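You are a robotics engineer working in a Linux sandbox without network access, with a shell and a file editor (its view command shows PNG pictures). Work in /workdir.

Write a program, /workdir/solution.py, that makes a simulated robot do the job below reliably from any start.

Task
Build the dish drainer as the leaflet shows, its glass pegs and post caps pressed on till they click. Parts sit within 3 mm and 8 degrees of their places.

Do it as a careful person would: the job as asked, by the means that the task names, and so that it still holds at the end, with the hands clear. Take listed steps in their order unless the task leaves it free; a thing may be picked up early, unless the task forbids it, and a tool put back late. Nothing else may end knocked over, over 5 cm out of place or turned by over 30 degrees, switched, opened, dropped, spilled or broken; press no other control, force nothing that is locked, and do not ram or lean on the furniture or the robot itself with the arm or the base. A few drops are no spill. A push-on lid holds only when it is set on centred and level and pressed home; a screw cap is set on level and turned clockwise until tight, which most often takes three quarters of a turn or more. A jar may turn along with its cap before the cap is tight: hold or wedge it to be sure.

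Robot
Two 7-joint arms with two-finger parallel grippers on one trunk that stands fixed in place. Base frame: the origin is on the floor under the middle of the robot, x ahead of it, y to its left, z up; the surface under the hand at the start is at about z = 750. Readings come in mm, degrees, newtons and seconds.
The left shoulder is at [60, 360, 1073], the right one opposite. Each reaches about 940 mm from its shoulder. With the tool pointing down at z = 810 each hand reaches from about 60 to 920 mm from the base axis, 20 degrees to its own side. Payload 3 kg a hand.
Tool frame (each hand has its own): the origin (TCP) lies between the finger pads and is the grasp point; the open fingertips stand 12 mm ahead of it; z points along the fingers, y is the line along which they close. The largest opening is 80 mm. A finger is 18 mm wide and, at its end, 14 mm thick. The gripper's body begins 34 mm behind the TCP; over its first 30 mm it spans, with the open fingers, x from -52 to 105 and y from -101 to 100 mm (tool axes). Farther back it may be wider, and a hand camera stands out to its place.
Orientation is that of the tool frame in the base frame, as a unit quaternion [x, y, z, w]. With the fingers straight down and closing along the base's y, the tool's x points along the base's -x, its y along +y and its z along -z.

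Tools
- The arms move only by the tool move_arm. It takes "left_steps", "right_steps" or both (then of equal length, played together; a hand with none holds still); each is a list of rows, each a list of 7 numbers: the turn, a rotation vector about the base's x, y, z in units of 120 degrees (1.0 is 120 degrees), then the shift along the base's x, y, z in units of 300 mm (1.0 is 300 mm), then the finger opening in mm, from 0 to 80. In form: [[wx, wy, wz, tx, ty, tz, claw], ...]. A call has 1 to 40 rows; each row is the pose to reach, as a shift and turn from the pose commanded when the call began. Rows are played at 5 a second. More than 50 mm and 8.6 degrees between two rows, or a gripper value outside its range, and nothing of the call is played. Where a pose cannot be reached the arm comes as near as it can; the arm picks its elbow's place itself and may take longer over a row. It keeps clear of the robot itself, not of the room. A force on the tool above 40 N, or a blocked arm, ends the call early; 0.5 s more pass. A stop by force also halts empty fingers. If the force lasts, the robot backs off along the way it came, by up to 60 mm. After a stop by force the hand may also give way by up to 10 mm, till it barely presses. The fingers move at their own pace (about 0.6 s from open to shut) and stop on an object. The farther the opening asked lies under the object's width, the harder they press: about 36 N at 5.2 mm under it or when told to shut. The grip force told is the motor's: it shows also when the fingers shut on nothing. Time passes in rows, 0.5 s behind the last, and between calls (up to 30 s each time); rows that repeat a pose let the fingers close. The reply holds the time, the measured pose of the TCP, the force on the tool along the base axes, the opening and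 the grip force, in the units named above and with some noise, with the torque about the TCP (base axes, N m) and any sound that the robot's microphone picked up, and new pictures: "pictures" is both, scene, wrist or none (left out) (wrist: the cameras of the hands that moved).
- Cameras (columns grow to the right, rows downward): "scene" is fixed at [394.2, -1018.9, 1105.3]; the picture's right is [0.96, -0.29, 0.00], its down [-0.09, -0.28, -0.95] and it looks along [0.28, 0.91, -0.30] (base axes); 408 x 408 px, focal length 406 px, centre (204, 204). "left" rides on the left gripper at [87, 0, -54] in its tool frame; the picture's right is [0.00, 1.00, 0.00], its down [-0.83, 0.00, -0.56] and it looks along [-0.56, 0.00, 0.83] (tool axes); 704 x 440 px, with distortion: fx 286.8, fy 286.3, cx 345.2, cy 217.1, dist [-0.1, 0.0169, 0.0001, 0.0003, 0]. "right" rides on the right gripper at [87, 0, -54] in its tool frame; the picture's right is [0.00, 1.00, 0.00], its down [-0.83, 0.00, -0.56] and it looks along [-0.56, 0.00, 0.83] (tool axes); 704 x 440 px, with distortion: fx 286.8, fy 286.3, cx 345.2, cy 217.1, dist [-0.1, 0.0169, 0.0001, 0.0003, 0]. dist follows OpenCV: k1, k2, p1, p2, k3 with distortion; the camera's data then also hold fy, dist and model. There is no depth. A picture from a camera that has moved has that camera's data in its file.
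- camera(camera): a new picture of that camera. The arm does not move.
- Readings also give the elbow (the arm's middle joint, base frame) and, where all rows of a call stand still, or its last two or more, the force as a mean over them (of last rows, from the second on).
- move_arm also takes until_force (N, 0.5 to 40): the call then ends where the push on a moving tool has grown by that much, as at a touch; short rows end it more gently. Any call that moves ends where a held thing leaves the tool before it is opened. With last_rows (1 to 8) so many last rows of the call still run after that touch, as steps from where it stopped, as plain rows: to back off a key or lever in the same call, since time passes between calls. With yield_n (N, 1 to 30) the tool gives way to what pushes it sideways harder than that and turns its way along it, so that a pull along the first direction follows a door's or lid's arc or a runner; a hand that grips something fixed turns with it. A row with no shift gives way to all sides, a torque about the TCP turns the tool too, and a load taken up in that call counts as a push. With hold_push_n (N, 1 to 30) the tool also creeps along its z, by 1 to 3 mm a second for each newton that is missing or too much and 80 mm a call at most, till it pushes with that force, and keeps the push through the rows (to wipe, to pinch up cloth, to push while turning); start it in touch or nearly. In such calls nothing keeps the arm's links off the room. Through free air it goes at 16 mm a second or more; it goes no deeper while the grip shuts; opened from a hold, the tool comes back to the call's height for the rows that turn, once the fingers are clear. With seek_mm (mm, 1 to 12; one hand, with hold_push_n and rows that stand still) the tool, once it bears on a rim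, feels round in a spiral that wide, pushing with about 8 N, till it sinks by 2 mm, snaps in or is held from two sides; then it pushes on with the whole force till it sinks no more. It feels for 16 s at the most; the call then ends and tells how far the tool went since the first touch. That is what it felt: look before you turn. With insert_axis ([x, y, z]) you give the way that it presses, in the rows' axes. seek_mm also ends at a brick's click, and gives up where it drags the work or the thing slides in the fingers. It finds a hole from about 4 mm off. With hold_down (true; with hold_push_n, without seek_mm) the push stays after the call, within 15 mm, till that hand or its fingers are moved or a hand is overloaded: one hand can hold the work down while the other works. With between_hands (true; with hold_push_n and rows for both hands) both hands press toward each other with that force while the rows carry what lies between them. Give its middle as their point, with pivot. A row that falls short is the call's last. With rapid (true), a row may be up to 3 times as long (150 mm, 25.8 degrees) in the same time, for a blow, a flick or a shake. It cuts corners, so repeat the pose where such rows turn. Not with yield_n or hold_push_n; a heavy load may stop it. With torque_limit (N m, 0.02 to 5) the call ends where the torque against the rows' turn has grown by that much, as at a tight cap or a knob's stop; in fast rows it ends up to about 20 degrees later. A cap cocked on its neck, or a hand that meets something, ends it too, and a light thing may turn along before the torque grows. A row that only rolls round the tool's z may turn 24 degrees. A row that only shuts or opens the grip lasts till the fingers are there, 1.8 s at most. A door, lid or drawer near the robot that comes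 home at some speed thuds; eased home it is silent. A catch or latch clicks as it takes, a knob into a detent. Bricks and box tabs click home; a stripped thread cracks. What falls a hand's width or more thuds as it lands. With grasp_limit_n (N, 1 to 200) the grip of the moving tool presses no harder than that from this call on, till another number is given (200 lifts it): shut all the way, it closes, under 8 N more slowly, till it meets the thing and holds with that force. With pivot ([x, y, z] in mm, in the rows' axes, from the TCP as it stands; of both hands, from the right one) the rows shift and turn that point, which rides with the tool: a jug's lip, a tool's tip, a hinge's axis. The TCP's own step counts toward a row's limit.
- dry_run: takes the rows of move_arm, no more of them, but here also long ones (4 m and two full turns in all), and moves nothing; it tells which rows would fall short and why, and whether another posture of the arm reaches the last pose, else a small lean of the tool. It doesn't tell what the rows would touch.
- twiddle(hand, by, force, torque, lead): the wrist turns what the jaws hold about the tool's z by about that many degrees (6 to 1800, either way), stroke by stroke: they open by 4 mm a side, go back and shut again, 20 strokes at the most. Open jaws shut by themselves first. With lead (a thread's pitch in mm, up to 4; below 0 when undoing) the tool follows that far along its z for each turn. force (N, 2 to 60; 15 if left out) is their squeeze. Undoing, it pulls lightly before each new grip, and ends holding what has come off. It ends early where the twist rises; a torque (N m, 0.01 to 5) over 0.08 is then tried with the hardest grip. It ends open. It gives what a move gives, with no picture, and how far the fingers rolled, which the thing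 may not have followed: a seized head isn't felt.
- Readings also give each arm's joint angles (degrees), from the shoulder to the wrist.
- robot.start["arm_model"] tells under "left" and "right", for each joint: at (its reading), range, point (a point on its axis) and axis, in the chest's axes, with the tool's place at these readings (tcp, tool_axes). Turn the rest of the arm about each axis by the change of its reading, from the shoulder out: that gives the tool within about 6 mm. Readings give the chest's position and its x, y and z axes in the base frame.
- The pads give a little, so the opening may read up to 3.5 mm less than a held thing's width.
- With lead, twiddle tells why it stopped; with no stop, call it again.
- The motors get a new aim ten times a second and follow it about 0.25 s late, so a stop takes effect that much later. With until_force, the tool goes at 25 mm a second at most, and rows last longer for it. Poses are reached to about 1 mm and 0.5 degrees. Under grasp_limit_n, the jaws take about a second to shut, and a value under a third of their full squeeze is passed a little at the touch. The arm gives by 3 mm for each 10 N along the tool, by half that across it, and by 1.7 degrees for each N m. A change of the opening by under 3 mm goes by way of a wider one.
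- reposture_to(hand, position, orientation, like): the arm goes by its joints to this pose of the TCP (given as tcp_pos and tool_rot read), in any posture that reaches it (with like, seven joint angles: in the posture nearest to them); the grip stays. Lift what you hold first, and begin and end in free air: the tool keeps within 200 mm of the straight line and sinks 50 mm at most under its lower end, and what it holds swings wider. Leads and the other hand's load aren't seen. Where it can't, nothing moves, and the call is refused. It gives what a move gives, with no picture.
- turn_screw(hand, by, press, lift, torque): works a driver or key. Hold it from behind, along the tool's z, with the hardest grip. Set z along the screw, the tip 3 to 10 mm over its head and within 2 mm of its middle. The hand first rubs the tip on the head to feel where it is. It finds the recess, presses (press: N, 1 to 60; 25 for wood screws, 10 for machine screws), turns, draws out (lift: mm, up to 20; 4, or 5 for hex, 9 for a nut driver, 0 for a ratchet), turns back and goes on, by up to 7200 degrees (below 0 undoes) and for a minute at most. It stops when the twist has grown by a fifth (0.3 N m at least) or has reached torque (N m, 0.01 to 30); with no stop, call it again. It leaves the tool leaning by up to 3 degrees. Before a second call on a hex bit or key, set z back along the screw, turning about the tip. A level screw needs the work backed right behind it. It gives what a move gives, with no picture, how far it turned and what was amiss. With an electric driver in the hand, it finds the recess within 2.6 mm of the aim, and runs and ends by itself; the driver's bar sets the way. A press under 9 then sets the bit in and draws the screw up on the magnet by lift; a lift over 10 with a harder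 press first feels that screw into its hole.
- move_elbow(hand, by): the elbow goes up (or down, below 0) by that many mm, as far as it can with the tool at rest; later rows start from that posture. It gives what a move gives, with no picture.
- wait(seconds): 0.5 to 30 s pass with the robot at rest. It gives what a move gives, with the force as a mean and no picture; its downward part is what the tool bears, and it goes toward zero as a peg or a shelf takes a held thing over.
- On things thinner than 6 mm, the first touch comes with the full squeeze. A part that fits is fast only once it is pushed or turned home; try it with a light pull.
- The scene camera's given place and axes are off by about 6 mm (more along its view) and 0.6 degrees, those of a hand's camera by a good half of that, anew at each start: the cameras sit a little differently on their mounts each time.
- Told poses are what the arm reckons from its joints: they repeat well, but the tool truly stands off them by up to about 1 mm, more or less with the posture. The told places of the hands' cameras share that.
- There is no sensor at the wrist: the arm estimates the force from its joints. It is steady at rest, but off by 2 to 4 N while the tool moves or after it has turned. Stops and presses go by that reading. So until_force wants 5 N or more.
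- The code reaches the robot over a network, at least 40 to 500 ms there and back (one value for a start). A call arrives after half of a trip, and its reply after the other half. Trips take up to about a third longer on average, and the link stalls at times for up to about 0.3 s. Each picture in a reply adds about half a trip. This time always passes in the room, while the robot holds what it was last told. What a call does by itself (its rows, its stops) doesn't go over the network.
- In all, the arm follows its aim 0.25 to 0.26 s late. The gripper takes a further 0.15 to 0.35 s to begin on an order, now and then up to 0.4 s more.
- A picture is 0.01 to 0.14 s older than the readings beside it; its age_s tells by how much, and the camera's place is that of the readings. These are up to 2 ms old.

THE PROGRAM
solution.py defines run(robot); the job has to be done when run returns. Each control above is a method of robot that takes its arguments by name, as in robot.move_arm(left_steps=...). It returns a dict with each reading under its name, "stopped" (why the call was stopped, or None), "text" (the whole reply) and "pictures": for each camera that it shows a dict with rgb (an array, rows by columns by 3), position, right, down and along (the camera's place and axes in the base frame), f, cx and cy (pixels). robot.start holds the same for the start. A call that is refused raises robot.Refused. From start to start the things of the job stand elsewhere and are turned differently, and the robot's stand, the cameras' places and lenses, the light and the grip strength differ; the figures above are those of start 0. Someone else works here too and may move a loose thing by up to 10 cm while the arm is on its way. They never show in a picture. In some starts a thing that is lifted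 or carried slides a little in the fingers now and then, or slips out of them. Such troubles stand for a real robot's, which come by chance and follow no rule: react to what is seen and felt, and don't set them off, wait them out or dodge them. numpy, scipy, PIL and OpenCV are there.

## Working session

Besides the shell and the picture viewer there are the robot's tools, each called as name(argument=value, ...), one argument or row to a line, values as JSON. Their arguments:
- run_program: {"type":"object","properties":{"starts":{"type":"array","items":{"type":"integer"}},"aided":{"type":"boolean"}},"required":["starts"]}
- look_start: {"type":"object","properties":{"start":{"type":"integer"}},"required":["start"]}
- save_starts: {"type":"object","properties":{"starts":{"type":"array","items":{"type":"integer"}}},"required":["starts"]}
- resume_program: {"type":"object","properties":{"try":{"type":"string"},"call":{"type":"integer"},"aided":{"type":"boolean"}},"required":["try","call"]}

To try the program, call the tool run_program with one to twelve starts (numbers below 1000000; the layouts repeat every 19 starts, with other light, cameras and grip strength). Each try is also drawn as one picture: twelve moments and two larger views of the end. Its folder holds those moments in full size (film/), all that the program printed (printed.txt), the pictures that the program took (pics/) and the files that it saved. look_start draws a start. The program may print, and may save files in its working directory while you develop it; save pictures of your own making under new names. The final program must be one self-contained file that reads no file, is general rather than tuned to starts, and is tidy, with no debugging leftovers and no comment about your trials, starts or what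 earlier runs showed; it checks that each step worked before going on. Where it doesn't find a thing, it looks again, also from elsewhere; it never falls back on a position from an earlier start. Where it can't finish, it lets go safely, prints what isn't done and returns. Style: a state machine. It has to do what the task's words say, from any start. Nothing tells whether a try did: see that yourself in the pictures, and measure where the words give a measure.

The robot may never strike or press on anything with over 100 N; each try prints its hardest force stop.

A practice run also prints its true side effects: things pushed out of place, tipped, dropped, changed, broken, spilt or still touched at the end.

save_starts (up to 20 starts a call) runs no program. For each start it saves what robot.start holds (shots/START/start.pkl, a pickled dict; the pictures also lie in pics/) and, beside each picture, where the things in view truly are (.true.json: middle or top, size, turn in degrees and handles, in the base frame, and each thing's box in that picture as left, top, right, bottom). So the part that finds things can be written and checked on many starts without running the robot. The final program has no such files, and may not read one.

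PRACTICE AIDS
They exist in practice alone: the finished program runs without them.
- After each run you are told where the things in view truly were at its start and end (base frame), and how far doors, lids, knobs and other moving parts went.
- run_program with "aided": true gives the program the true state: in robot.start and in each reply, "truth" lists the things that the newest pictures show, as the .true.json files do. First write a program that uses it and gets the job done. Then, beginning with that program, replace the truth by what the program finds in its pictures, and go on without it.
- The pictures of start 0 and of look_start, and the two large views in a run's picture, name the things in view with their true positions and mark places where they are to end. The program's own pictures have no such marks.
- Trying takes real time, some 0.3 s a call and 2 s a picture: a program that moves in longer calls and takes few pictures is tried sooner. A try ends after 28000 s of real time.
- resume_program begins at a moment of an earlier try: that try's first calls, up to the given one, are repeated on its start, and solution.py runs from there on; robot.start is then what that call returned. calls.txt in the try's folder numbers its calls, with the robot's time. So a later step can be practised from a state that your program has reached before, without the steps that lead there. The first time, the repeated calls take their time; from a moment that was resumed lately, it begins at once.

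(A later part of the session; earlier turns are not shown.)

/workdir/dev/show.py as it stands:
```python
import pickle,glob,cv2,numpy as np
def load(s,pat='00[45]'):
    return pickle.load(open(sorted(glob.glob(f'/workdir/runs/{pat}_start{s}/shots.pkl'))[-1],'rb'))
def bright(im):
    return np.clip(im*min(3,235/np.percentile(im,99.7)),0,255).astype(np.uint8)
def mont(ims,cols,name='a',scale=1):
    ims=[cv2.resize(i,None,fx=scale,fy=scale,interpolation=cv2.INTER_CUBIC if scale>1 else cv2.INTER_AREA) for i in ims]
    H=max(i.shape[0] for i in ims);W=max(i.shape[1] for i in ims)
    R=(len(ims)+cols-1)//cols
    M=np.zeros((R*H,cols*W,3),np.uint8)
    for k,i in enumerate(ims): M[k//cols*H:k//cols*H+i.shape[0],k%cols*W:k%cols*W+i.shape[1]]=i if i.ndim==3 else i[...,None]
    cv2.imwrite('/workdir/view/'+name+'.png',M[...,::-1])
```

run_program(
  starts=[112,113,114,115,116,117,118,119,120,121],
)

```text
start 112: the program ran to its end; ended at 1134 s after 617 calls; force stops 0; side effects: none; picture: runs/016_start112/film.png
truly, at the start (base frame, mm): drainer base middle [534.0, -6.0, 766.0], turned 1.0 degrees; plate hoop middle [385.0, 256.0, 795.0], turned 1.0 degrees; plate hoop middle [430.0, 257.0, 795.0], turned 1.0 degrees; plate hoop middle [475.0, 258.0, 795.0], turned 1.0 degrees; plate hoop middle [520.0, 259.0, 795.0], turned 1.0 degrees; plate hoop middle [565.0, 260.0, 795.0], turned 1.0 degrees; cutlery cup middle [671.0, 170.0, 794.0], turned 87.0 degrees; corner post middle [381.0, 362.0, 817.0], turned 91.0 degrees; corner post middle [433.0, 363.0, 817.0], turned 91.0 degrees; corner post middle [485.0, 364.0, 817.0], turned 91.0 degrees; corner post middle [537.0, 365.0, 817.0], turned 91.0 degrees; long rail middle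 [524.0, -170.0, 756.0], turned -178.0 degrees; short rail middle [435.0, -434.0, 756.0], turned -99.0 degrees; long rail middle [555.0, -261.0, 772.0], turned 0.0 degrees; short rail middle [390.0, -331.0, 772.0], turned 102.0 degrees; glass peg middle [589.0, 367.0, 798.0], turned 91.0 degrees
truly, at the end (base frame, mm): drainer base middle [534.0, -6.0, 766.0], turned 1.0 degrees; plate hoop middle [440.0, -7.0, 797.0], turned -179.0 degrees; plate hoop middle [473.0, -6.0, 797.0], turned -179.0 degrees; plate hoop middle [506.0, -6.0, 797.0], turned -179.0 degrees; plate hoop middle [539.0, -6.0, 797.0], turned -179.0 degrees; plate hoop middle [571.0, -5.0, 797.0], turned -179.0 degrees; cutlery cup middle [622.0, 21.0, 804.0], turned 36.0 degrees; corner post middle [401.0, 68.0, 819.0], turned 151.0 degrees; corner post middle [667.0, -80.0, 819.0], turned 106.0 degrees; corner post middle [665.0, 72.0, 819.0], turned 151.0 degrees; corner post middle [403.0, -84.0, 819.0], turned 15.0 degrees; long rail middle [534.0, 70.0, 851.0], turned -179.0 degrees; short rail middle [667.0, -5.0, 863.0], turned 1.0 degrees; long rail middle [535.0, -82.0, 851.0], turned 1.0 degrees; short rail middle [402.0, -8.0, 863.0], turned -179.0 degrees; glass peg middle [606.0, -45.0, 800.0], turned -120.0 degrees
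rss 636 cpu 133 pics 142 fitted 20 setbacks 5

start 113: the program ran to its end; ended at 1099 s after 568 calls; force stops 0; side effects: none; picture: runs/016_start113/film.png
truly, at the start (base frame, mm): drainer base middle [627.0, 143.0, 766.0], turned -90.0 degrees; plate hoop middle [479.0, 382.0, 795.0], turned -1.0 degrees; plate hoop middle [524.0, 381.0, 795.0], turned -1.0 degrees; plate hoop middle [569.0, 381.0, 795.0], turned -1.0 degrees; plate hoop middle [614.0, 380.0, 795.0], turned -1.0 degrees; plate hoop middle [659.0, 380.0, 795.0], turned -1.0 degrees; cutlery cup middle [471.0, 140.0, 794.0], turned 143.0 degrees; corner post middle [478.0, 488.0, 817.0], turned 89.0 degrees; corner post middle [530.0, 487.0, 817.0], turned 89.0 degrees; corner post middle [582.0, 487.0, 817.0], turned 89.0 degrees; corner post middle [634.0, 486.0, 817.0], turned 89.0 degrees; long rail middle [598.0, -57.0, 772.0], turned -4.0 degrees; short rail middle [531.0, -163.0, 772.0], turned -94.0 degrees; long rail middle [595.0, -109.0, 772.0], turned -4.0 degrees; short rail middle [590.0, -314.0, 764.0], turned -170.0 degrees; glass peg middle [686.0, 486.0, 798.0], turned 89.0 degrees
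truly, at the end (base frame, mm): drainer base middle [626.0, 143.0, 766.0], turned -90.0 degrees; plate hoop middle [627.0, 171.0, 797.0], turned -90.0 degrees; plate hoop middle [627.0, 237.0, 797.0], turned -90.0 degrees; plate hoop middle [626.0, 204.0, 797.0], turned -90.0 degrees; plate hoop middle [626.0, 139.0, 797.0], turned -90.0 degrees; plate hoop middle [626.0, 105.0, 797.0], turned -90.0 degrees; cutlery cup middle [653.0, 55.0, 804.0], turned 86.0 degrees; corner post middle [551.0, 275.0, 819.0], turned -150.0 degrees; corner post middle [551.0, 11.0, 819.0], turned 135.0 degrees; corner post middle [703.0, 275.0, 819.0], turned 135.0 degrees; corner post middle [702.0, 11.0, 819.0], turned 15.0 degrees; long rail middle [703.0, 144.0, 851.0], turned -90.0 degrees; short rail middle [627.0, 275.0, 863.0], turned 90.0 degrees; long rail middle [551.0, 143.0, 851.0], turned 90.0 degrees; short rail middle [626.0, 11.0, 863.0], turned 90.0 degrees; glass peg middle [586.0, 71.0, 800.0], turned 0.0 degrees
rss 632 cpu 134 pics 131 fitted 20 setbacks 1

start 114: the program ran to its end; ended at 1049 s after 537 calls; force stops 1, the hardest at 40 N; side effects: none; picture: runs/016_start114/film.png
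truly, at the start (base frame, mm): drainer base middle [669.0, -49.0, 766.0], turned 179.0 degrees; plate hoop middle [527.0, 197.0, 795.0], turned 0.0 degrees; plate hoop middle [572.0, 197.0, 795.0], turned 0.0 degrees; plate hoop middle [617.0, 197.0, 795.0], turned 0.0 degrees; plate hoop middle [662.0, 197.0, 795.0], turned 0.0 degrees; plate hoop middle [707.0, 197.0, 795.0], turned 0.0 degrees; cutlery cup middle [797.0, 248.0, 802.0], turned -2.0 degrees; corner post middle [525.0, 303.0, 817.0], turned 90.0 degrees; corner post middle [577.0, 303.0, 817.0], turned 90.0 degrees; corner post middle [629.0, 303.0, 817.0], turned 90.0 degrees; corner post middle [681.0, 303.0, 817.0], turned 90.0 degrees; long rail middle [654.0, -223.0, 761.0], turned 164.0 degrees; short rail middle [585.0, -381.0, 772.0], turned -91.0 degrees; long rail middle [646.0, -323.0, 772.0], turned -1.0 degrees; short rail middle [569.0, -520.0, 756.0], turned 122.0 degrees; glass peg middle [733.0, 303.0, 798.0], turned 90.0 degrees
truly, at the end (base frame, mm): drainer base middle [669.0, -48.0, 766.0], turned 179.0 degrees; plate hoop middle [631.0, -48.0, 797.0], turned -1.0 degrees; plate hoop middle [697.0, -49.0, 797.0], turned -1.0 degrees; plate hoop middle [664.0, -49.0, 797.0], turned -1.0 degrees; plate hoop middle [763.0, -49.0, 797.0], turned -1.0 degrees; plate hoop middle [730.0, -49.0, 797.0], turned 0.0 degrees; cutlery cup middle [580.0, -73.0, 804.0], turned 101.0 degrees; corner post middle [800.0, -126.0, 819.0], turned 15.0 degrees; corner post middle [536.0, -124.0, 819.0], turned 45.0 degrees; corner post middle [537.0, 29.0, 819.0], turned 44.0 degrees; corner post middle [802.0, 27.0, 819.0], turned 179.0 degrees; long rail middle [669.0, -125.0, 851.0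], turned 179.0 degrees; short rail middle [537.0, -48.0, 863.0], turned 0.0 degrees; long rail middle [669.0, 28.0, 851.0], turned -1.0 degrees; short rail middle [802.0, -50.0, 863.0], turned 180.0 degrees; glass peg middle [563.0, -7.0, 800.0], turned -31.0 degrees
rss 624 cpu 104 pics 131 fitted 20 setbacks 3

start 115: the program ran to its end; ended at 1605 s after 692 calls; force stops 0; side effects: none; picture: runs/016_start115/film.png
truly, at the start (base frame, mm): drainer base middle [633.0, 56.0, 766.0], turned -165.0 degrees; plate hoop middle [477.0, 297.0, 795.0], turned 0.0 degrees; plate hoop middle [522.0, 297.0, 795.0], turned 0.0 degrees; plate hoop middle [567.0, 297.0, 795.0], turned 0.0 degrees; plate hoop middle [612.0, 297.0, 795.0], turned 0.0 degrees; plate hoop middle [657.0, 297.0, 795.0], turned 0.0 degrees; cutlery cup middle [798.0, 345.0, 794.0], turned -76.0 degrees; corner post middle [475.0, 403.0, 817.0], turned 90.0 degrees; corner post middle [527.0, 403.0, 817.0], turned 90.0 degrees; corner post middle [579.0, 403.0, 817.0], turned 90.0 degrees; corner post middle [631.0, 403.0, 817.0], turned 90.0 degrees; long rail middle [424.0, -162.0, 756.0], turned 91.0 degrees; short rail middle [540.0, -275.0, 772.0], turned -91.0 degrees; long rail middle [601.0, -218.0, 772.0], turned -1.0 degrees; short rail middle [488.0, -377.0, 756.0], turned 80.0 degrees; glass peg middle [683.0, 403.0, 798.0], turned 90.0 degrees
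truly, at the end (base frame, mm): drainer base middle [633.0, 56.0, 766.0], turned -165.0 degrees; plate hoop middle [596.0, 47.0, 797.0], turned -165.0 degrees; plate hoop middle [628.0, 56.0, 797.0], turned -165.0 degrees; plate hoop middle [660.0, 64.0, 797.0], turned -165.0 degrees; plate hoop middle [723.0, 81.0, 797.0], turned -165.0 degrees; plate hoop middle [692.0, 72.0, 797.0], turned -165.0 degrees; cutlery cup middle [555.0, 8.0, 804.0], turned -115.0 degrees; corner post middle [525.0, -51.0, 819.0], turned -15.0 degrees; corner post middle [486.0, 96.0, 819.0], turned 135.0 degrees; corner post middle [741.0, 163.0, 819.0], turned 60.0 degrees; corner post middle [779.0, 16.0, 819.0], turned 165.0 degrees; long rail middle [613.0, 129.0, 851.0], turned -165.0 degrees; short rail middle [506.0, 23.0, 863.0], turned 15.0 degrees; long rail middle [651.0, -17.0, 851.0], turned 15.0 degrees; short rail middle [760.0, 90.0, 863.0], turned -165.0 degrees; glass peg middle [553.0, 77.0, 800.0], turned -31.0 degrees
rss 623 cpu 163 pics 164 fitted 20 setbacks 7

start 116: the program ran to its end; ended at 1215 s after 565 calls; force stops 0; side effects: none; picture: runs/016_start116/film.png
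truly, at the start (base frame, mm): drainer base middle [661.0, -20.0, 766.0], turned 14.0 degrees; plate hoop middle [542.0, 241.0, 795.0], turned -2.0 degrees; plate hoop middle [587.0, 239.0, 795.0], turned -2.0 degrees; plate hoop middle [632.0, 237.0, 795.0], turned -2.0 degrees; plate hoop middle [677.0, 236.0, 795.0], turned -2.0 degrees; plate hoop middle [722.0, 234.0, 795.0], turned -2.0 degrees; cutlery cup middle [589.0, 438.0, 794.0], turned 158.0 degrees; corner post middle [543.0, 347.0, 817.0], turned 88.0 degrees; corner post middle [595.0, 345.0, 817.0], turned 88.0 degrees; corner post middle [647.0, 343.0, 817.0], turned 88.0 degrees; corner post middle [699.0, 341.0, 817.0], turned 88.0 degrees; long rail middle [655.0, -211.0, 772.0], turned 0.0 degrees; short rail middle [595.0, -321.0, 772.0], turned -90.0 degrees; long rail middle [655.0, -263.0, 772.0], turned 0.0 degrees; short rail middle [536.0, -444.0, 761.0], turned 132.0 degrees; glass peg middle [751.0, 339.0, 798.0], turned 88.0 degrees
truly, at the end (base frame, mm): drainer base middle [661.0, -20.0, 766.0], turned 14.0 degrees; plate hoop middle [602.0, -34.0, 797.0], turned -166.0 degrees; plate hoop middle [634.0, -26.0, 797.0], turned -166.0 degrees; plate hoop middle [570.0, -41.0, 797.0], turned -166.0 degrees; plate hoop middle [666.0, -19.0, 797.0], turned -166.0 degrees; plate hoop middle [699.0, -12.0, 797.0], turned -166.0 degrees; cutlery cup middle [741.0, 26.0, 804.0], turned 121.0 degrees; corner post middle [515.0, 23.0, 819.0], turned 28.0 degrees; corner post middle [772.0, 84.0, 819.0], turned 164.0 degrees; corner post middle [551.0, -125.0, 819.0], turned 28.0 degrees; corner post middle [808.0, -64.0, 819.0], turned -166.0 degrees; long rail middle [679.0, -95.0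, 851.0], turned 13.0 degrees; short rail middle [790.0, 11.0, 863.0], turned 13.0 degrees; long rail middle [644.0, 53.0, 851.0], turned 13.0 degrees; short rail middle [533.0, -51.0, 863.0], turned -167.0 degrees; glass peg middle [741.0, -43.0, 800.0], turned -30.0 degrees
rss 788 cpu 147 pics 132 fitted 20 setbacks 0

start 117: the program ran to its end; ended at 1348 s after 648 calls; force stops 0; side effects: none; picture: runs/016_start117/film.png
truly, at the start (base frame, mm): drainer base middle [692.0, 0.0, 766.0], turned -170.0 degrees; plate hoop middle [546.0, 235.0, 795.0], turned 4.0 degrees; plate hoop middle [591.0, 237.0, 795.0], turned 4.0 degrees; plate hoop middle [636.0, 240.0, 795.0], turned 4.0 degrees; plate hoop middle [681.0, 243.0, 795.0], turned 4.0 degrees; plate hoop middle [726.0, 246.0, 795.0], turned 4.0 degrees; cutlery cup middle [642.0, 458.0, 794.0], turned -90.0 degrees; corner post middle [537.0, 340.0, 817.0], turned 94.0 degrees; corner post middle [589.0, 343.0, 817.0], turned 94.0 degrees; corner post middle [641.0, 347.0, 817.0], turned 94.0 degrees; corner post middle [693.0, 350.0, 817.0], turned 94.0 degrees; long rail middle [655.0, -211.0, 772.0], turned 0.0 degrees; short rail middle [546.0, -428.0, 756.0], turned -102.0 degrees; long rail middle [655.0, -263.0, 772.0], turned 0.0 degrees; short rail middle [580.0, -310.0, 772.0], turned 92.0 degrees; glass peg middle [745.0, 353.0, 798.0], turned 94.0 degrees
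truly, at the end (base frame, mm): drainer base middle [691.0, 0.0, 766.0], turned -170.0 degrees; plate hoop middle [719.0, 5.0, 797.0], turned 10.0 degrees; plate hoop middle [751.0, 11.0, 797.0], turned 10.0 degrees; plate hoop middle [686.0, 0.0, 797.0], turned -170.0 degrees; plate hoop middle [654.0, -7.0, 797.0], turned -170.0 degrees; plate hoop middle [784.0, 17.0, 797.0], turned -170.0 degrees; cutlery cup middle [610.0, -41.0, 804.0], turned -177.0 degrees; corner post middle [548.0, 53.0, 819.0], turned -166.0 degrees; corner post middle [574.0, -97.0, 819.0], turned 131.0 degrees; corner post middle [808.0, 98.0, 819.0], turned -170.0 degrees; corner post middle [834.0, -52.0, 819.0], turned -50.0 degrees; long rail middle [705.0, -75.0, 851.0], turned 10.0 degrees; short rail middle [822.0, 23.0, 863.0], turned 10.0 degrees; long rail middle [678.0, 76.0, 851.0], turned -170.0 degrees; short rail middle [561.0, -22.0, 863.0], turned -170.0 degrees; glass peg middle [614.0, 27.0, 800.0], turned 55.0 degrees
rss 625 cpu 136 pics 145 fitted 20 setbacks 2

start 118: the program ran to its end; ended at 1108 s after 522 calls; force stops 0; side effects: none; picture: runs/016_start118/film.png
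truly, at the start (base frame, mm): drainer base middle [561.0, -29.0, 766.0], turned 169.0 degrees; plate hoop middle [452.0, 215.0, 795.0], turned 1.0 degrees; plate hoop middle [497.0, 216.0, 795.0], turned 1.0 degrees; plate hoop middle [542.0, 217.0, 795.0], turned 1.0 degrees; plate hoop middle [587.0, 218.0, 795.0], turned 1.0 degrees; plate hoop middle [632.0, 219.0, 795.0], turned 1.0 degrees; cutlery cup middle [434.0, 450.0, 794.0], turned 174.0 degrees; corner post middle [447.0, 321.0, 817.0], turned 91.0 degrees; corner post middle [499.0, 322.0, 817.0], turned 91.0 degrees; corner post middle [551.0, 323.0, 817.0], turned 91.0 degrees; corner post middle [603.0, 325.0, 817.0], turned 91.0 degrees; long rail middle [541.0, -202.0, 772.0], turned -3.0 degrees; short rail middle [497.0, -473.0, 756.0], turned -133.0 degrees; long rail middle [538.0, -254.0, 772.0], turned -3.0 degrees; short rail middle [473.0, -363.0, 772.0], turned -93.0 degrees; glass peg middle [655.0, 326.0, 798.0], turned 91.0 degrees
truly, at the end (base frame, mm): drainer base middle [561.0, -29.0, 766.0], turned 169.0 degrees; plate hoop middle [524.0, -22.0, 797.0], turned 169.0 degrees; plate hoop middle [653.0, -47.0, 797.0], turned -11.0 degrees; plate hoop middle [621.0, -41.0, 797.0], turned -11.0 degrees; plate hoop middle [556.0, -28.0, 797.0], turned -11.0 degrees; plate hoop middle [588.0, -34.0, 797.0], turned 169.0 degrees; cutlery cup middle [469.0, -37.0, 804.0], turned 60.0 degrees; corner post middle [675.0, -129.0, 820.0], turned -11.0 degrees; corner post middle [445.0, 71.0, 819.0], turned 34.0 degrees; corner post middle [705.0, 19.0, 819.0], turned 19.0 degrees; corner post middle [416.0, -79.0, 820.0], turned 34.0 degrees; long rail middle [576.0, 45.0, 851.0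], turned -11.0 degrees; short rail middle [690.0, -54.0, 863.0], turned -11.0 degrees; long rail middle [546.0, -103.0, 851.0], turned -11.0 degrees; short rail middle [430.0, -3.0, 863.0], turned -11.0 degrees; glass peg middle [464.0, 31.0, 800.0], turned -102.0 degrees
rss 625 cpu 94 pics 120 fitted 20 setbacks 1

start 119: the program ran to its end; ended at 1586 s after 767 calls; force stops 0; side effects: none; picture: runs/016_start119/film.png
truly, at the start (base frame, mm): drainer base middle [580.0, 97.0, 766.0], turned -90.0 degrees; plate hoop middle [446.0, 331.0, 795.0], turned 0.0 degrees; plate hoop middle [491.0, 331.0, 795.0], turned 0.0 degrees; plate hoop middle [536.0, 331.0, 795.0], turned 0.0 degrees; plate hoop middle [581.0, 331.0, 795.0], turned 0.0 degrees; plate hoop middle [626.0, 331.0, 795.0], turned 0.0 degrees; cutlery cup middle [518.0, 599.0, 794.0], turned -10.0 degrees; corner post middle [443.0, 437.0, 817.0], turned 90.0 degrees; corner post middle [495.0, 437.0, 817.0], turned 90.0 degrees; corner post middle [547.0, 437.0, 817.0], turned 90.0 degrees; corner post middle [599.0, 437.0, 817.0], turned 90.0 degrees; long rail middle [405.0, 23.0, 760.0], turned -84.0 degrees; short rail middle [488.0, -219.0, 772.0], turned -87.0 degrees; long rail middle [544.0, -158.0, 772.0], turned 3.0 degrees; short rail middle [439.0, -350.0, 756.0], turned 59.0 degrees; glass peg middle [651.0, 437.0, 798.0], turned 90.0 degrees
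truly, at the end (base frame, mm): drainer base middle [580.0, 97.0, 766.0], turned -90.0 degrees; plate hoop middle [580.0, 59.0, 797.0], turned -90.0 degrees; plate hoop middle [580.0, 92.0, 797.0], turned -90.0 degrees; plate hoop middle [580.0, 125.0, 797.0], turned -90.0 degrees; plate hoop middle [581.0, 158.0, 797.0], turned -90.0 degrees; plate hoop middle [579.0, 191.0, 797.0], turned -90.0 degrees; cutlery cup middle [605.0, 9.0, 804.0], turned -21.0 degrees; corner post middle [656.0, 229.0, 819.0], turned -127.0 degrees; corner post middle [504.0, 229.0, 819.0], turned -150.0 degrees; corner post middle [503.0, -35.0, 819.0], turned 135.0 degrees; corner post middle [655.0, -35.0, 819.0], turned 14.0 degrees; long rail middle [503.0, 97.0, 851.0], turned -90.0 degrees; short rail middle [580.0, -35.0, 863.0], turned -90.0 degrees; long rail middle [656.0, 97.0, 851.0], turned -90.0 degrees; short rail middle [581.0, 229.0, 863.0], turned -90.0 degrees; glass peg middle [540.0, -9.0, 800.0], turned -76.0 degrees
rss 789 cpu 324 pics 203 fitted 20 setbacks 9

start 120: the program ran to its end; ended at 1108 s after 597 calls; force stops 0; side effects: none; picture: runs/016_start120/film.png
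truly, at the start (base frame, mm): drainer base middle [707.0, 60.0, 766.0], turned -91.0 degrees; plate hoop middle [527.0, 297.0, 795.0], turned 0.0 degrees; plate hoop middle [572.0, 297.0, 795.0], turned 0.0 degrees; plate hoop middle [617.0, 297.0, 795.0], turned 0.0 degrees; plate hoop middle [662.0, 297.0, 795.0], turned 0.0 degrees; plate hoop middle [707.0, 297.0, 795.0], turned 0.0 degrees; cutlery cup middle [539.0, 107.0, 794.0], turned -85.0 degrees; corner post middle [525.0, 403.0, 817.0], turned 90.0 degrees; corner post middle [577.0, 403.0, 817.0], turned 90.0 degrees; corner post middle [629.0, 403.0, 817.0], turned 90.0 degrees; corner post middle [681.0, 403.0, 817.0], turned 90.0 degrees; long rail middle [655.0, -161.0, 772.0], turned 0.0 degrees; short rail middle [595.0, -271.0, 772.0], turned -90.0 degrees; long rail middle [655.0, -213.0, 772.0], turned 0.0 degrees; short rail middle [805.0, -311.0, 764.0], turned -62.0 degrees; glass peg middle [733.0, 403.0, 798.0], turned 90.0 degrees
truly, at the end (base frame, mm): drainer base middle [707.0, 60.0, 766.0], turned -91.0 degrees; plate hoop middle [708.0, 154.0, 797.0], turned 89.0 degrees; plate hoop middle [707.0, 22.0, 797.0], turned 89.0 degrees; plate hoop middle [707.0, 55.0, 797.0], turned 89.0 degrees; plate hoop middle [709.0, 121.0, 797.0], turned -91.0 degrees; plate hoop middle [708.0, 88.0, 797.0], turned -91.0 degrees; cutlery cup middle [732.0, -28.0, 804.0], turned -147.0 degrees; corner post middle [632.0, 193.0, 819.0], turned -151.0 degrees; corner post middle [785.0, 192.0, 819.0], turned -136.0 degrees; corner post middle [630.0, -70.0, 819.0], turned 44.0 degrees; corner post middle [782.0, -73.0, 819.0], turned 164.0 degrees; long rail middle [632.0, 62.0, 851.0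], turned 89.0 degrees; short rail middle [706.0, -72.0, 863.0], turned -91.0 degrees; long rail middle [784.0, 60.0, 851.0], turned -90.0 degrees; short rail middle [709.0, 193.0, 863.0], turned -91.0 degrees; glass peg middle [666.0, -11.0, 800.0], turned 0.0 degrees
rss 626 cpu 120 pics 133 fitted 20 setbacks 0

start 121: the program ran to its end; ended at 1021 s after 559 calls; force stops 0; side effects: none; picture: runs/016_start121/film.png
truly, at the start (base frame, mm): drainer base middle [630.0, 97.0, 766.0], turned -90.0 degrees; plate hoop middle [488.0, 348.0, 795.0], turned -3.0 degrees; plate hoop middle [533.0, 346.0, 795.0], turned -3.0 degrees; plate hoop middle [578.0, 343.0, 795.0], turned -3.0 degrees; plate hoop middle [623.0, 341.0, 795.0], turned -3.0 degrees; plate hoop middle [667.0, 338.0, 795.0], turned -3.0 degrees; cutlery cup middle [782.0, 215.0, 794.0], turned -23.0 degrees; corner post middle [491.0, 454.0, 817.0], turned 87.0 degrees; corner post middle [543.0, 451.0, 817.0], turned 87.0 degrees; corner post middle [595.0, 448.0, 817.0], turned 87.0 degrees; corner post middle [647.0, 446.0, 817.0], turned 87.0 degrees; long rail middle [668.0, -98.0, 772.0], turned 180.0 degrees; short rail middle [557.0, -222.0, 772.0], turned -90.0 degrees; long rail middle [617.0, -163.0, 772.0], turned 0.0 degrees; short rail middle [534.0, -336.0, 756.0], turned 101.0 degrees; glass peg middle [699.0, 443.0, 798.0], turned 87.0 degrees
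truly, at the end (base frame, mm): drainer base middle [630.0, 97.0, 766.0], turned -90.0 degrees; plate hoop middle [631.0, 158.0, 797.0], turned -90.0 degrees; plate hoop middle [631.0, 191.0, 797.0], turned -90.0 degrees; plate hoop middle [631.0, 125.0, 797.0], turned -90.0 degrees; plate hoop middle [630.0, 92.0, 797.0], turned -90.0 degrees; plate hoop middle [630.0, 59.0, 797.0], turned -90.0 degrees; cutlery cup middle [656.0, 9.0, 804.0], turned 175.0 degrees; corner post middle [553.0, -35.0, 819.0], turned 135.0 degrees; corner post middle [706.0, -35.0, 819.0], turned 135.0 degrees; corner post middle [706.0, 229.0, 819.0], turned 135.0 degrees; corner post middle [555.0, 229.0, 819.0], turned -150.0 degrees; long rail middle [706.0, 96.0, 851.0], turned -90.0 degrees; short rail middle [630.0, 229.0, 863.0], turned -90.0 degrees; long rail middle [554.0, 97.0, 851.0], turned 89.0 degrees; short rail middle [629.0, -36.0, 863.0], turned 90.0 degrees; glass peg middle [589.0, -9.0, 800.0], turned 136.0 degrees
rss 632 cpu 112 pics 133 fitted 20 setbacks 2
```

```bash
cd /workdir; cp -r src dev/src_016; cat dev/sum.py; for s in 112 113 114 115 116 117 118 119 120 121; do echo "== $s snaps $(grep -c 'snap' <(grep '^   !' runs/016_start$s/log.txt))"; grep -h "SAID\|^   !" runs/016_start$s/log.txt | grep -v "a snap" | cut -c1-200; done
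```

```text
import sys,glob,re
for d in sorted(glob.glob(f'/workdir/runs/{sys.argv[1]}_start*'),key=lambda d:int(d.split('start')[1])):
    s=d.split('start')[1]
    if sys.argv[2:] and s not in sys.argv[2:]:continue
    out=[];pic=0
    for n,l in enumerate(open(d+'/log.txt'),1):
        if m:=re.search(r'#\d+-(\d+)',l):pic=m[1]
        if l.startswith('SAID') and 'Not done' not in l or 'Error' in l:
            t=re.sub(r'SAID |Setback: |the |plate |glass |corner |cutlery |stopped in row \d+ |force on tool passed its limit at |\(readings.*|; .*','',l.strip())
            t=re.sub(r'force on tool passed its limit at \d+.*','force',t)[:50]
            if out and out[-1][1]==t:out[-1][2]+=1
            else:out.append([f'L{n}#{pic}',t,1])
    print(s+':',' | '.join(f'{a} {t}'+(f' x{c}' if c>1 else '') for a,t,c in out))
== 112 snaps 6
   ! left 311.70 snap stopped in row 11 (left hand): the force on the tool changed by as much as was asked; the commanded pose now lies on the row's lin (605.20 -45.10 824.10) 12.70
   ! left 358.90 snap stopped in row 11 (left hand): the force on the tool changed by as much as was asked; the commanded pose now lies on the row's lin (640.20 -45.20 823.10) 12.90
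SAID Setback: one end of the long rail missed its post
SAID Setback: one end of the long rail missed its post
SAID Setback: one end of the long rail missed its post
SAID Setback: one end of the long rail missed its post
SAID Setback: the long rail does not go in
   ! right 1017.00 snap stopped in row 5 (right hand): the force on the tool changed by as much as was asked; the commanded pose now lies on the row's lin (401.80 68.50 881.70) 19.70
   ! right 1050.90 snap stopped in row 5 (right hand): the force on the tool changed by as much as was asked; the commanded pose now lies on the row's lin (403.30 -84.20 882.50) 20.00
   ! right 1087.90 snap stopped in row 5 (right hand): the force on the tool changed by as much as was asked; the commanded pose now lies on the row's lin (666.40 72.10 883.00) 19.70
   ! right 1120.60 snap stopped in row 5 (right hand): the force on the tool changed by as much as was asked; the commanded pose now lies on the row's lin (667.80 -80.40 882.20) 20.20
== 113 snaps 6
   ! left 364.90 snap stopped in row 10 (left hand): the force on the tool changed by as much as was asked; the commanded pose now lies on the row's lin (586.10 70.20 824.60) 12.80
   ! left 410.00 snap stopped in row 10 (left hand): the force on the tool changed by as much as was asked; the commanded pose now lies on the row's lin (586.20 37.40 824.40) 12.80
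   ! right 772.70 None stopped in row 9 (right hand): the held thing left the tool; the commanded pose is now the measured one (596.60 -258.40 907.80) 0.00
SAID Setback: the short rail slipped out of the fingers
   ! right 950.10 snap stopped in row 5 (right hand): the force on the tool changed by as much as was asked; the commanded pose now lies on the row's lin (550.80 275.40 883.80) 19.70
   ! right 988.20 snap stopped in row 5 (right hand): the force on the tool changed by as much as was asked; the commanded pose now lies on the row's lin (703.00 10.60 883.70) 20.20
   ! left 1040.00 snap stopped in row 5 (left hand): the force on the tool changed by as much as was asked; the commanded pose now lies on the row's line (703.20 274.90 882.60) 19.70
   ! right 1087.30 snap stopped in row 5 (right hand): the force on the tool changed by as much as was asked; the commanded pose now lies on the row's lin (550.80 11.80 881.70) 19.90
== 114 snaps 6
SAID Setback: a post cap lies otherwise than it seemed
   ! left 359.70 snap stopped in row 10 (left hand): the force on the tool changed by as much as was asked; the commanded pose now lies on the row's lin (563.10 -7.60 823.40) 12.90
   ! left 405.20 snap stopped in row 10 (left hand): the force on the tool changed by as much as was asked; the commanded pose now lies on the row's lin (597.20 -7.80 823.00) 12.90
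SAID Setback: short rail: it has moved
SAID Setback: a short rail is not where it was seen
   ! right 898.90 None stopped in row 6 (right hand): the force on the tool passed its limit at 40 N (the readings are from after the stop); the commande (895.10 -405.60 765.50) 37.40
   ! right 914.80 snap stopped in row 5 (right hand): the force on the tool changed by as much as was asked; the commanded pose now lies on the row's lin (802.10 27.40 885.10) 19.90
   ! right 959.80 snap  (801.70 -125.90 883.70) 20.10
   ! right 995.40 snap stopped in row 5 (right hand): the force on the tool changed by as much as was asked; the commanded pose now lies on the row's lin (536.20 -123.00 882.30) 19.80
   ! right 1035.40 snap stopped in row 5 (right hand): the force on the tool changed by as much as was asked; the commanded pose now lies on the row's lin (538.10 28.70 884.00) 19.80
== 115 snaps 6
   ! left 368.60 snap stopped in row 10 (left hand): the force on the tool changed by as much as was asked; the commanded pose now lies on the row's lin (553.40 76.40 824.50) 12.80
   ! left 427.10 snap stopped in row 11 (left hand): the force on the tool changed by as much as was asked; the commanded pose now lies on the row's lin (522.10 67.70 824.50) 12.80
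SAID Setback: one end of the long rail missed its post
SAID Setback: one end of the long rail missed its post
SAID Setback: one end of the long rail missed its post
SAID Setback: one end of the long rail missed its post
SAID Setback: the long rail does not go in
   ! left 1202.50 snap stopped in row 5 (left hand): the force on the tool changed by as much as was asked; the commanded pose now lies on the row's line (740.70 163.20 890.40) 19.60
   ! right 1256.40 snap stopped in row 5 (right hand): the force on the tool changed by as much as was asked; the commanded pose now lies on the row's lin (525.90 -50.50 882.20) 20.00
   ! right 1289.50 thud stopped in row 12 (right hand): the held thing left the tool; the commanded pose is now the measured one (809.00 -98.90 917.20) 0.00
SAID Setback: the post cap slipped out of the fingers
SAID Setback: post cap: it has moved
   ! left 1517.70 snap stopped in row 5 (left hand): the force on the tool changed by as much as was asked; the commanded pose now lies on the row's line (781.40 16.10 883.70) 19.60
   ! right 1595.40 snap  (485.40 96.30 911.40) 28.80
== 116 snaps 6
   ! left 407.10 snap stopped in row 10 (left hand): the force on the tool changed by as much as was asked; the commanded pose now lies on the row's lin (774.40 -35.00 824.30) 12.90
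   ! left 453.30 snap stopped in row 11 (left hand): the force on the tool changed by as much as was asked; the commanded pose now lies on the row's lin (740.40 -43.10 824.10) 12.90
   ! right 1074.00 snap stopped in row 5 (right hand): the force on the tool changed by as much as was asked; the commanded pose now lies on the row's lin (772.20 85.00 885.00) 19.90
   ! right 1122.30 snap  (807.60 -63.70 883.80) 19.90
   ! right 1169.10 snap stopped in row 5 (right hand): the force on the tool changed by as much as was asked; the commanded pose now lies on the row's lin (552.40 -124.90 899.00) 0.00
   ! right 1203.50 snap stopped in row 5 (right hand): the force on the tool changed by as much as was asked; the commanded pose now lies on the row's lin (514.70 22.50 882.50) 19.90
== 117 snaps 6
   ! left 349.60 snap stopped in row 11 (left hand): the force on the tool changed by as much as was asked; the commanded pose now lies on the row's lin (614.20 26.40 823.40) 12.70
   ! left 401.50 snap stopped in row 11 (left hand): the force on the tool changed by as much as was asked; the commanded pose now lies on the row's lin (579.80 20.90 824.60) 12.70
   ! left 615.50 None stopped in row 11 (left hand): the held thing left the tool; the commanded pose is now the measured one (544.40 126.00 905.20) 0.00
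SAID Setback: the corner post slipped out of the fingers
   ! left 1016.20 thud stopped in row 11 (left hand): the held thing left the tool; the commanded pose is now the measured one (781.00 214.50 914.90) 0.00
SAID Setback: the short rail slipped out of the fingers
   ! right 1193.80 snap  (808.50 97.80 884.70) 19.80
   ! right 1235.60 snap  (835.70 -51.70 883.00) 19.90
   ! right 1279.20 snap stopped in row 5 (right hand): the force on the tool changed by as much as was asked; the commanded pose now lies on the row's lin (574.20 -97.20 882.70) 19.80
   ! right 1336.80 snap stopped in row 5 (right hand): the force on the tool changed by as much as was asked; the commanded pose now lies on the row's lin (547.80 52.40 886.10) 19.50
== 118 snaps 6
   ! left 342.50 snap stopped in row 10 (left hand): the force on the tool changed by as much as was asked; the commanded pose now lies on the row's lin (464.70 30.10 824.60) 12.80
   ! left 394.80 snap stopped in row 10 (left hand): the force on the tool changed by as much as was asked; the commanded pose now lies on the row's lin (498.70 23.50 825.10) 12.80
SAID Setback: one end of the long rail missed its post
   ! right 948.30 snap stopped in row 5 (right hand): the force on the tool changed by as much as was asked; the commanded pose now lies on the row's lin (704.60 20.00 881.90) 19.50
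   ! right 1010.50 snap stopped in row 5 (right hand): the force on the tool changed by as much as was asked; the commanded pose now lies on the row's lin (677.20 -130.70 887.00) 19.50
   ! right 1051.90 snap stopped in row 5 (right hand): the force on the tool changed by as much as was asked; the commanded pose now lies on the row's lin (415.60 -78.20 882.20) 19.90
   ! right 1096.20 snap stopped in row 5 (right hand): the force on the tool changed by as much as was asked; the commanded pose now lies on the row's lin (445.20 70.20 883.20) 19.50
== 119 snaps 6
   ! left 350.70 snap stopped in row 11 (left hand): the force on the tool changed by as much as was asked; the commanded pose now lies on the row's lin (540.00 -9.70 823.90) 13.00
   ! left 393.90 snap stopped in row 11 (left hand): the force on the tool changed by as much as was asked; the commanded pose now lies on the row's lin (539.80 24.70 824.40) 13.00
SAID Setback: no cutlery cup is at hand
SAID Setback: a cutlery cup is not where it was seen
SAID Setback: a cutlery cup is not where it was seen
SAID Setback: the corner post slipped out of the fingers
   ! left 651.60 None stopped in row 1 (left hand): the held thing left the tool; the commanded pose is now the measured one (503.30 229.20 907.30) 0.00
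SAID Setback: a corner post is not where it was seen
SAID Setback: a corner post is not where it was seen
   ! left 914.10 None stopped in row 8 (left hand): the held thing left the tool; the commanded pose is now the measured one (430.30 266.50 888.40) 0.00
SAID Setback: the corner post slipped out of the fingers
SAID Setback: a corner post lies otherwise than it seemed
SAID Setback: a corner post lies otherwise than it seemed
   ! right 1445.50 snap stopped in row 5 (right hand): the force on the tool changed by as much as was asked; the commanded pose now lies on the row's lin (504.80 -35.90 882.30) 20.20
   ! right 1482.60 snap stopped in row 5 (right hand): the force on the tool changed by as much as was asked; the commanded pose now lies on the row's lin (504.40 230.20 883.70) 19.80
   ! left 1533.60 snap stopped in row 4 (left hand): the force on the tool changed by as much as was asked; the commanded pose now lies on the row's line (655.40 227.30 900.80) 0.00
   ! right 1575.70 snap stopped in row 5 (right hand): the force on the tool changed by as much as was asked; the commanded pose now lies on the row's lin (654.90 -35.60 882.60) 19.80
== 120 snaps 6
   ! left 439.20 snap stopped in row 11 (left hand): the force on the tool changed by as much as was asked; the commanded pose now lies on the row's lin (666.50 -11.80 824.70) 12.90
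   ! left 481.40 snap stopped in row 11 (left hand): the force on the tool changed by as much as was asked; the commanded pose now lies on the row's lin (666.30 -45.60 823.90) 12.90
   ! left 976.70 snap stopped in row 5 (left hand): the force on the tool changed by as much as was asked; the commanded pose now lies on the row's line (785.10 191.90 882.40) 20.10
   ! right 1025.80 snap stopped in row 5 (right hand): the force on the tool changed by as much as was asked; the commanded pose now lies on the row's lin (632.40 193.30 884.00) 20.10
   ! right 1062.90 snap stopped in row 5 (right hand): the force on the tool changed by as much as was asked; the commanded pose now lies on the row's lin (782.40 -72.60 883.20) 19.80
   ! right 1098.00 snap stopped in row 5 (right hand): the force on the tool changed by as much as was asked; the commanded pose now lies on the row's lin (630.20 -70.30 883.50) 19.80
== 121 snaps 6
   ! left 358.60 snap stopped in row 10 (left hand): the force on the tool changed by as much as was asked; the commanded pose now lies on the row's lin (590.00 -9.10 824.30) 12.70
   ! left 400.90 snap stopped in row 11 (left hand): the force on the tool changed by as much as was asked; the commanded pose now lies on the row's lin (589.90 24.10 824.20) 12.70
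SAID Setback: short rail: it has moved
SAID Setback: a short rail is not where it was seen
   ! left 892.60 snap stopped in row 5 (left hand): the force on the tool changed by as much as was asked; the commanded pose now lies on the row's line (706.40 228.90 891.20) 19.40
   ! right 938.50 snap  (555.50 230.50 883.60) 20.00
   ! right 976.80 snap stopped in row 5 (right hand): the force on the tool changed by as much as was asked; the commanded pose now lies on the row's lin (705.90 -35.90 882.20) 19.70
   ! right 1010.90 snap stopped in row 5 (right hand): the force on the tool changed by as much as was asked; the commanded pose now lies on the row's lin (554.00 -34.60 882.70) 19.70
```

```bash
cd /workdir; for s in 112 115; do echo == $s; awk '/== long rail/{f=1} /== short rail/{f=0} f' runs/016_start$s/log.txt | cut -c1-210; done; sed -n '/def seat_pose/,/def [a-z_]*(self.*):$/p' src/e_scene.py | head -40; sed -n '/^class Run/,/^class Case/p' dev/off.py; grep -n "^def " dev/off.py
```

```text
== 112
choose  t567 4s  == long rail right 0 [524.3 -171.0 756.0] -> [599.5 -143.6 750.0] tilt 0 DRAG lean 0 0
inspect #68-69 t585 1s (0.83 [-0.0 0.6 -0.1 0.0 -0.2 -0.0])
look_round #70-73 t610 9s  (rail (597 -144 756) 0 0.83) missing (0 0 0 0 0 0 0) base (0.73 0.68 0.76 0.76) [0.5 -0.3 0.5 -0.1]
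choose  t610 2s  == long rail right 6.54 [597.4 -144.4 756.0] -> [535.1 -82.3 844.9] tilt 0 seat lean 15 15
inspect #74-75 t627 1s (0.76 [0.2 0.1 -0.4 -0.0 -0.1 0.0])
grasp #76-76 t637 0s (0.73)
align #77-78 t652 2s (0.84 0.83 [1.7 -0.1 -2.4] 0.95 0.94 [0.6 -0.4 -0.1]) base (0.73 0.73) [0.2 -0.3 0.2 0.0]
SAID Setback: one end of the long rail missed its post
align #80-81 t675 2s (0.88 0.85 [3.9 -0.6 -3.2] 0.95 0.94 [0.3 -0.1 -0.1]) base (0.75 0.73) [-0.2 -0.0 0.0 0.0]
SAID Setback: one end of the long rail missed its post
align #83-84 t697 2s (0.88 0.86 [3.2 -0.5 -2.4] 0.96 0.92 [0.6 -0.3 -0.0]) base (0.74 0.73) [-0.1 -0.2 -0.1 0.0]
SAID Setback: one end of the long rail missed its post
align #86-87 t720 2s (0.92 0.83 [1.5 0.1 -1.6] 0.92 0.94 [0.3 -0.1 -0.1]) base (0.75 0.72) [0.2 0.0 -0.0 -0.0]
SAID Setback: one end of the long rail missed its post
SAID Setback: the long rail does not go in
set_down #89-89 t740 0s (0.90 0.86 [-1.8 1.2 0.3] 0.81)
choose  t743 1s  == long rail right 3.33 [597.6 -144.3 756.0] -> [755.0 -255.0 750.0] tilt 0 DOWN0 lean 15 15
inspect #90-91 t750 1s (0.76 [-0.2 -0.9 -0.3 -0.0 -0.2 0.3])
grasp #92-92 t759 0s (0.73)
set_down #93-93 t773 0s (0.88 0.84 [-1.6 0.8 0.0] 0.69)
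choose  t776 0s  == long rail right 0.72 [555.1 -261.7 771.9] -> [535.3 -82.8 845.0] tilt 0 seat lean 0 0
inspect #94-95 t783 1s (0.82 [-0.5 0.3 -0.1 0.0 0.0 -0.0])
grasp #96-96 t793 0s (0.71)
align #97-98 t808 2s (0.90 0.92 [-3.2 0.6 0.1] 0.96 0.96 [-0.2 -0.1 -0.2]) base (0.73 0.74) [-0.2 0.2 -0.2 0.1]
insert #99-99 t816 0s (True [0.2 -0.1 -0.0 -0.0 -0.1 0.1] )
verify #100-100 t822 0s (0.61 [0.0 0.4 -0.2 -0.6 -0.4 -0.0]) base (0.54) [-0.1 0.1 -0.0 0.0]
choose  t822 0s  == long rail right 0.07 [755.0 -255.0 756.0] -> [533.4 69.5 844.8] tilt 0 seat lean 0 0
inspect #101-102 t832 1s (0.73 [-1.2 1.1 -0.7 -0.0 -0.2 -0.2])
grasp #103-103 t842 0s (0.70)
align #104-105 t860 2s (0.92 0.84 [-0.0 0.5 -0.0] 0.93 0.94 [1.0 -0.2 -0.1]) base (0.64 0.68) [0.1 -0.2 -0.4 -0.1]
insert #106-106 t872 0s (True [0.4 -0.4 0.1 -0.1 -0.1 -0.1] )
verify #107-107 t878 0s (0.60 [0.1 -0.6 -0.3 -1.0 -0.5 -0.1]) base (0.59) [0.1 0.5 0.1 0.1]
== 115
choose  t671 2s  == long rail right 3.01 [424.3 -161.4 756.3] -> [614.5 130.5 844.7] tilt 5 seat lean 0 0
inspect #68-69 t688 1s (0.71 [1.4 -0.9 -0.4 -5.3 -0.2 -0.0])
grasp #70-70 t699 0s (0.67)
align #71-72 t719 2s (0.90 0.92 [1.4 -0.0 -1.1] 0.87 0.89 [0.9 0.0 -0.4]) base (0.59 0.61) [1.4 0.1 -0.4 -0.1]
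SAID Setback: one end of the long rail missed its post
align #74-75 t745 2s (0.34 0.91 [0.4 1.8 -5.6] 0.36 0.92 [2.7 1.1 -4.0]) base (0.61 0.60) [-0.9 -0.2 0.4 0.0]
SAID Setback: one end of the long rail missed its post
align #77-78 t771 2s (0.84 0.89 [-5.1 -0.9 -1.4] 0.92 0.91 [-0.1 0.1 -0.1]) base (0.67 0.58) [0.4 0.3 -0.3 0.0]
SAID Setback: one end of the long rail missed its post
align #80-81 t796 1s (0.84 0.91 [-18.1 -2.2 -1.8] 0.85 0.87 [-0.4 0.3 -0.2]) base (0.63 0.57) [0.1 -0.2 -0.1 -0.0]
SAID Setback: one end of the long rail missed its post
SAID Setback: the long rail does not go in
set_down #83-84 t838 1s (0.43 0.77 [2.2 2.3 -4.5] 0.35 0.84 [-1.5 -0.5 -4.0] 2.68)
choose  t841 0s  == long rail left 2.72 [424.6 -160.0 756.0] -> [613.6 130.4 844.4] tilt 0 seat lean 0 0
inspect #85-86 t858 1s (0.80 [-0.9 0.0 -0.2 -0.0 0.1 0.3])
grasp #87-87 t871 0s (0.77)
align #88-89 t893 2s (0.76 0.85 [-1.5 0.8 3.7] 0.41 0.89 [-1.7 0.7 2.9]) base (0.67 0.50) [-0.8 -0.3 0.4 0.0]
insert #90-90 t904 0s (True [0.2 0.2 0.8 0.2 0.3 0.1] )
verify #91-91 t911 0s (0.58 [0.0 0.2 -0.3 0.5 0.1 -0.1]) base (0.54) [0.0 -0.1 0.3 0.1]
choose  t911 0s  == long rail right 0.61 [601.4 -218.2 772.4] -> [652.7 -16.0 845.2] tilt 0 seat lean 0 0
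inspect #92-93 t926 1s (0.85 [-0.1 -0.0 -0.1 -0.0 0.0 -0.1])
grasp #94-94 t938 0s (0.73)
align #95-96 t955 2s (0.83 0.87 [-7.0 1.9 0.5] 0.92 0.94 [-0.2 0.3 0.1]) base (0.70 0.61) [0.8 0.8 0.2 -0.1]
insert #97-97 t971 0s (True [0.1 -0.2 -0.2 0.1 0.0 0.1] )
verify #98-98 t977 0s (0.62 [0.0 0.7 0.1 0.1 -0.2 -0.2]) base (0.57) [-0.4 0.1 0.1 0.1]
    def seat_pose(self, kind, seat, views, more=()):
        """Where a part belongs now; the tips of the posts that it goes on are looked up, as posts have some play."""
        at = self.base @ seat
        posts = [self.base @ place for other, place in self.fitted if other is POST
                 and kind.hull.holds(apply(inverse(seat), [[*place[:2, 3], seat[2, 3] + 1]]), 0)[0]]
        if not posts:
            return at
        screens = [body for body in self.bodies() if body[0] is not POST.shape] + list(more)
        seen = [fit(POST.shape, post, (0.3, 0.3, 0.3, 0.6, 0.6, 0), views, screens)[0] for post in posts]
        due, found = (apply_each(inverse(at) @ np.array(poses), POST.size[2] * UP[None])[:, 0] for poses in (posts, seen))
        yaw = np.degrees(np.cross(due, found)[:, 2].sum() / (np.sum(due[:, :2] ** 2) + 1))
        return at @ flat(*(found - due).mean(0)[:2], 0, yaw)

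    def chart_room(self, views):
class Run:
    def __init__(s,name):
        s.D=loadrun(name);s.sh=s.D['shots'];s.cams={h:Camera() for h in ('left','right')}
        for h,c in s.cams.items(): c.mount,c.wood=s.sh[-1]['state']['cams'][h]
    def view(s,k):
        x=s.sh[k];p=dict(x['pic']);p['rgb']=cv2.imdecode(p['rgb'],1);o,w,_=x['state']['arms']['left' if x['hand']=='right' else 'right']
        v=View(s.cams[x['hand']],p,x['tool'],x['w'],[(HAND,o),(finger_shape(w),o)]);v.rgb=p['rgb'];return v
    def scene(s,k):
        t=s.sh[k]['state'];sc=Scene();sc.base,sc.ground,sc.table=t['base'],s.D['ground'],s.D['table']
        sc.inland=(ndimage.distance_transform_edt(sc.table)*CELL).astype(np.float32);sc.trays=list(zip((TRAY,RAIL_TRAY),t['trays']));sc.leaflet=[(LEAFLET,a) for a in t['leaflet']];sc.loose=[Part(KN[n],a,m,mv) for n,a,m,mv in t['loose']]
        sc.fitted=[(KN[n],dict(STEPS)[KN[n]][i]) for n,i in t['fitted']];return sc
    def plan(s,k): return s.sh[k]['state']['plan']
    def part(s,k,sc): return min(sc.loose,key=lambda q:distance(q.at,s.plan(k)['at']))
    def held(s,k): p=s.plan(k);return s.sh[k]['state']['arms'][p['arm']][0]@inverse(p['grip'])
def crop(v,items,point,half=110,scale=2):
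    im=draw(v,items,scale);u=(v.size-1-v.project(apply(inverse(v.eye),point))[0])*scale
    return cv2.getRectSubPix(np.ascontiguousarray(im),(int(2*half*scale),)*2,tuple(map(float,u)))
def planned(R,k,half=100,scale=1.5):
    p=R.plan(k);kind=KN[p['kind']];return crop(R.view(k),[(kind.shape,p['at'])],Part(kind,p['at']).centre,half,scale)
def surv(n):
    sh,m,B=pickle.load(open(f'/workdir/dev/cache/surv/{n}.pkl','rb'));cams={h:Camera() for h in m};vs=[]
    for h,c in cams.items():c.mount,c.wood=m[h]
    for x in sh:
        rgb=cv2.imdecode(x['pic']['rgb'],1);vs.append(View(cams[x['hand']],dict(x['pic'],rgb=rgb),x['tool'],80));vs[-1].rgb=rgb
    return vs,B
class Case(Run):
7:def mkviews(s):
14:def draw(v,items,scale=1):
20:def pp(at): return np.r_[at[:3,3],heading(at),angle(at[:3,2],UP)].round(1)
22:def survey_data(s,run=None):
29:def calibrated(s,run=None):
42:def ray(v,uv):
46:def scene_of(s):
51:def arms(): return [Arm(FakeRobot,s) for s in ('left','right')]
52:def top(sc,marks=()):
58:def loadrun(name):
79:def crop(v,items,point,half=110,scale=2):
82:def planned(R,k,half=100,scale=1.5):
84:def surv(n):
96:def ps(p): return p and f'{p.centre.round().astype(int).tolist()} t{p.tilt:.0f} {p.merit:.2f}'.replace(', ',',')
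```

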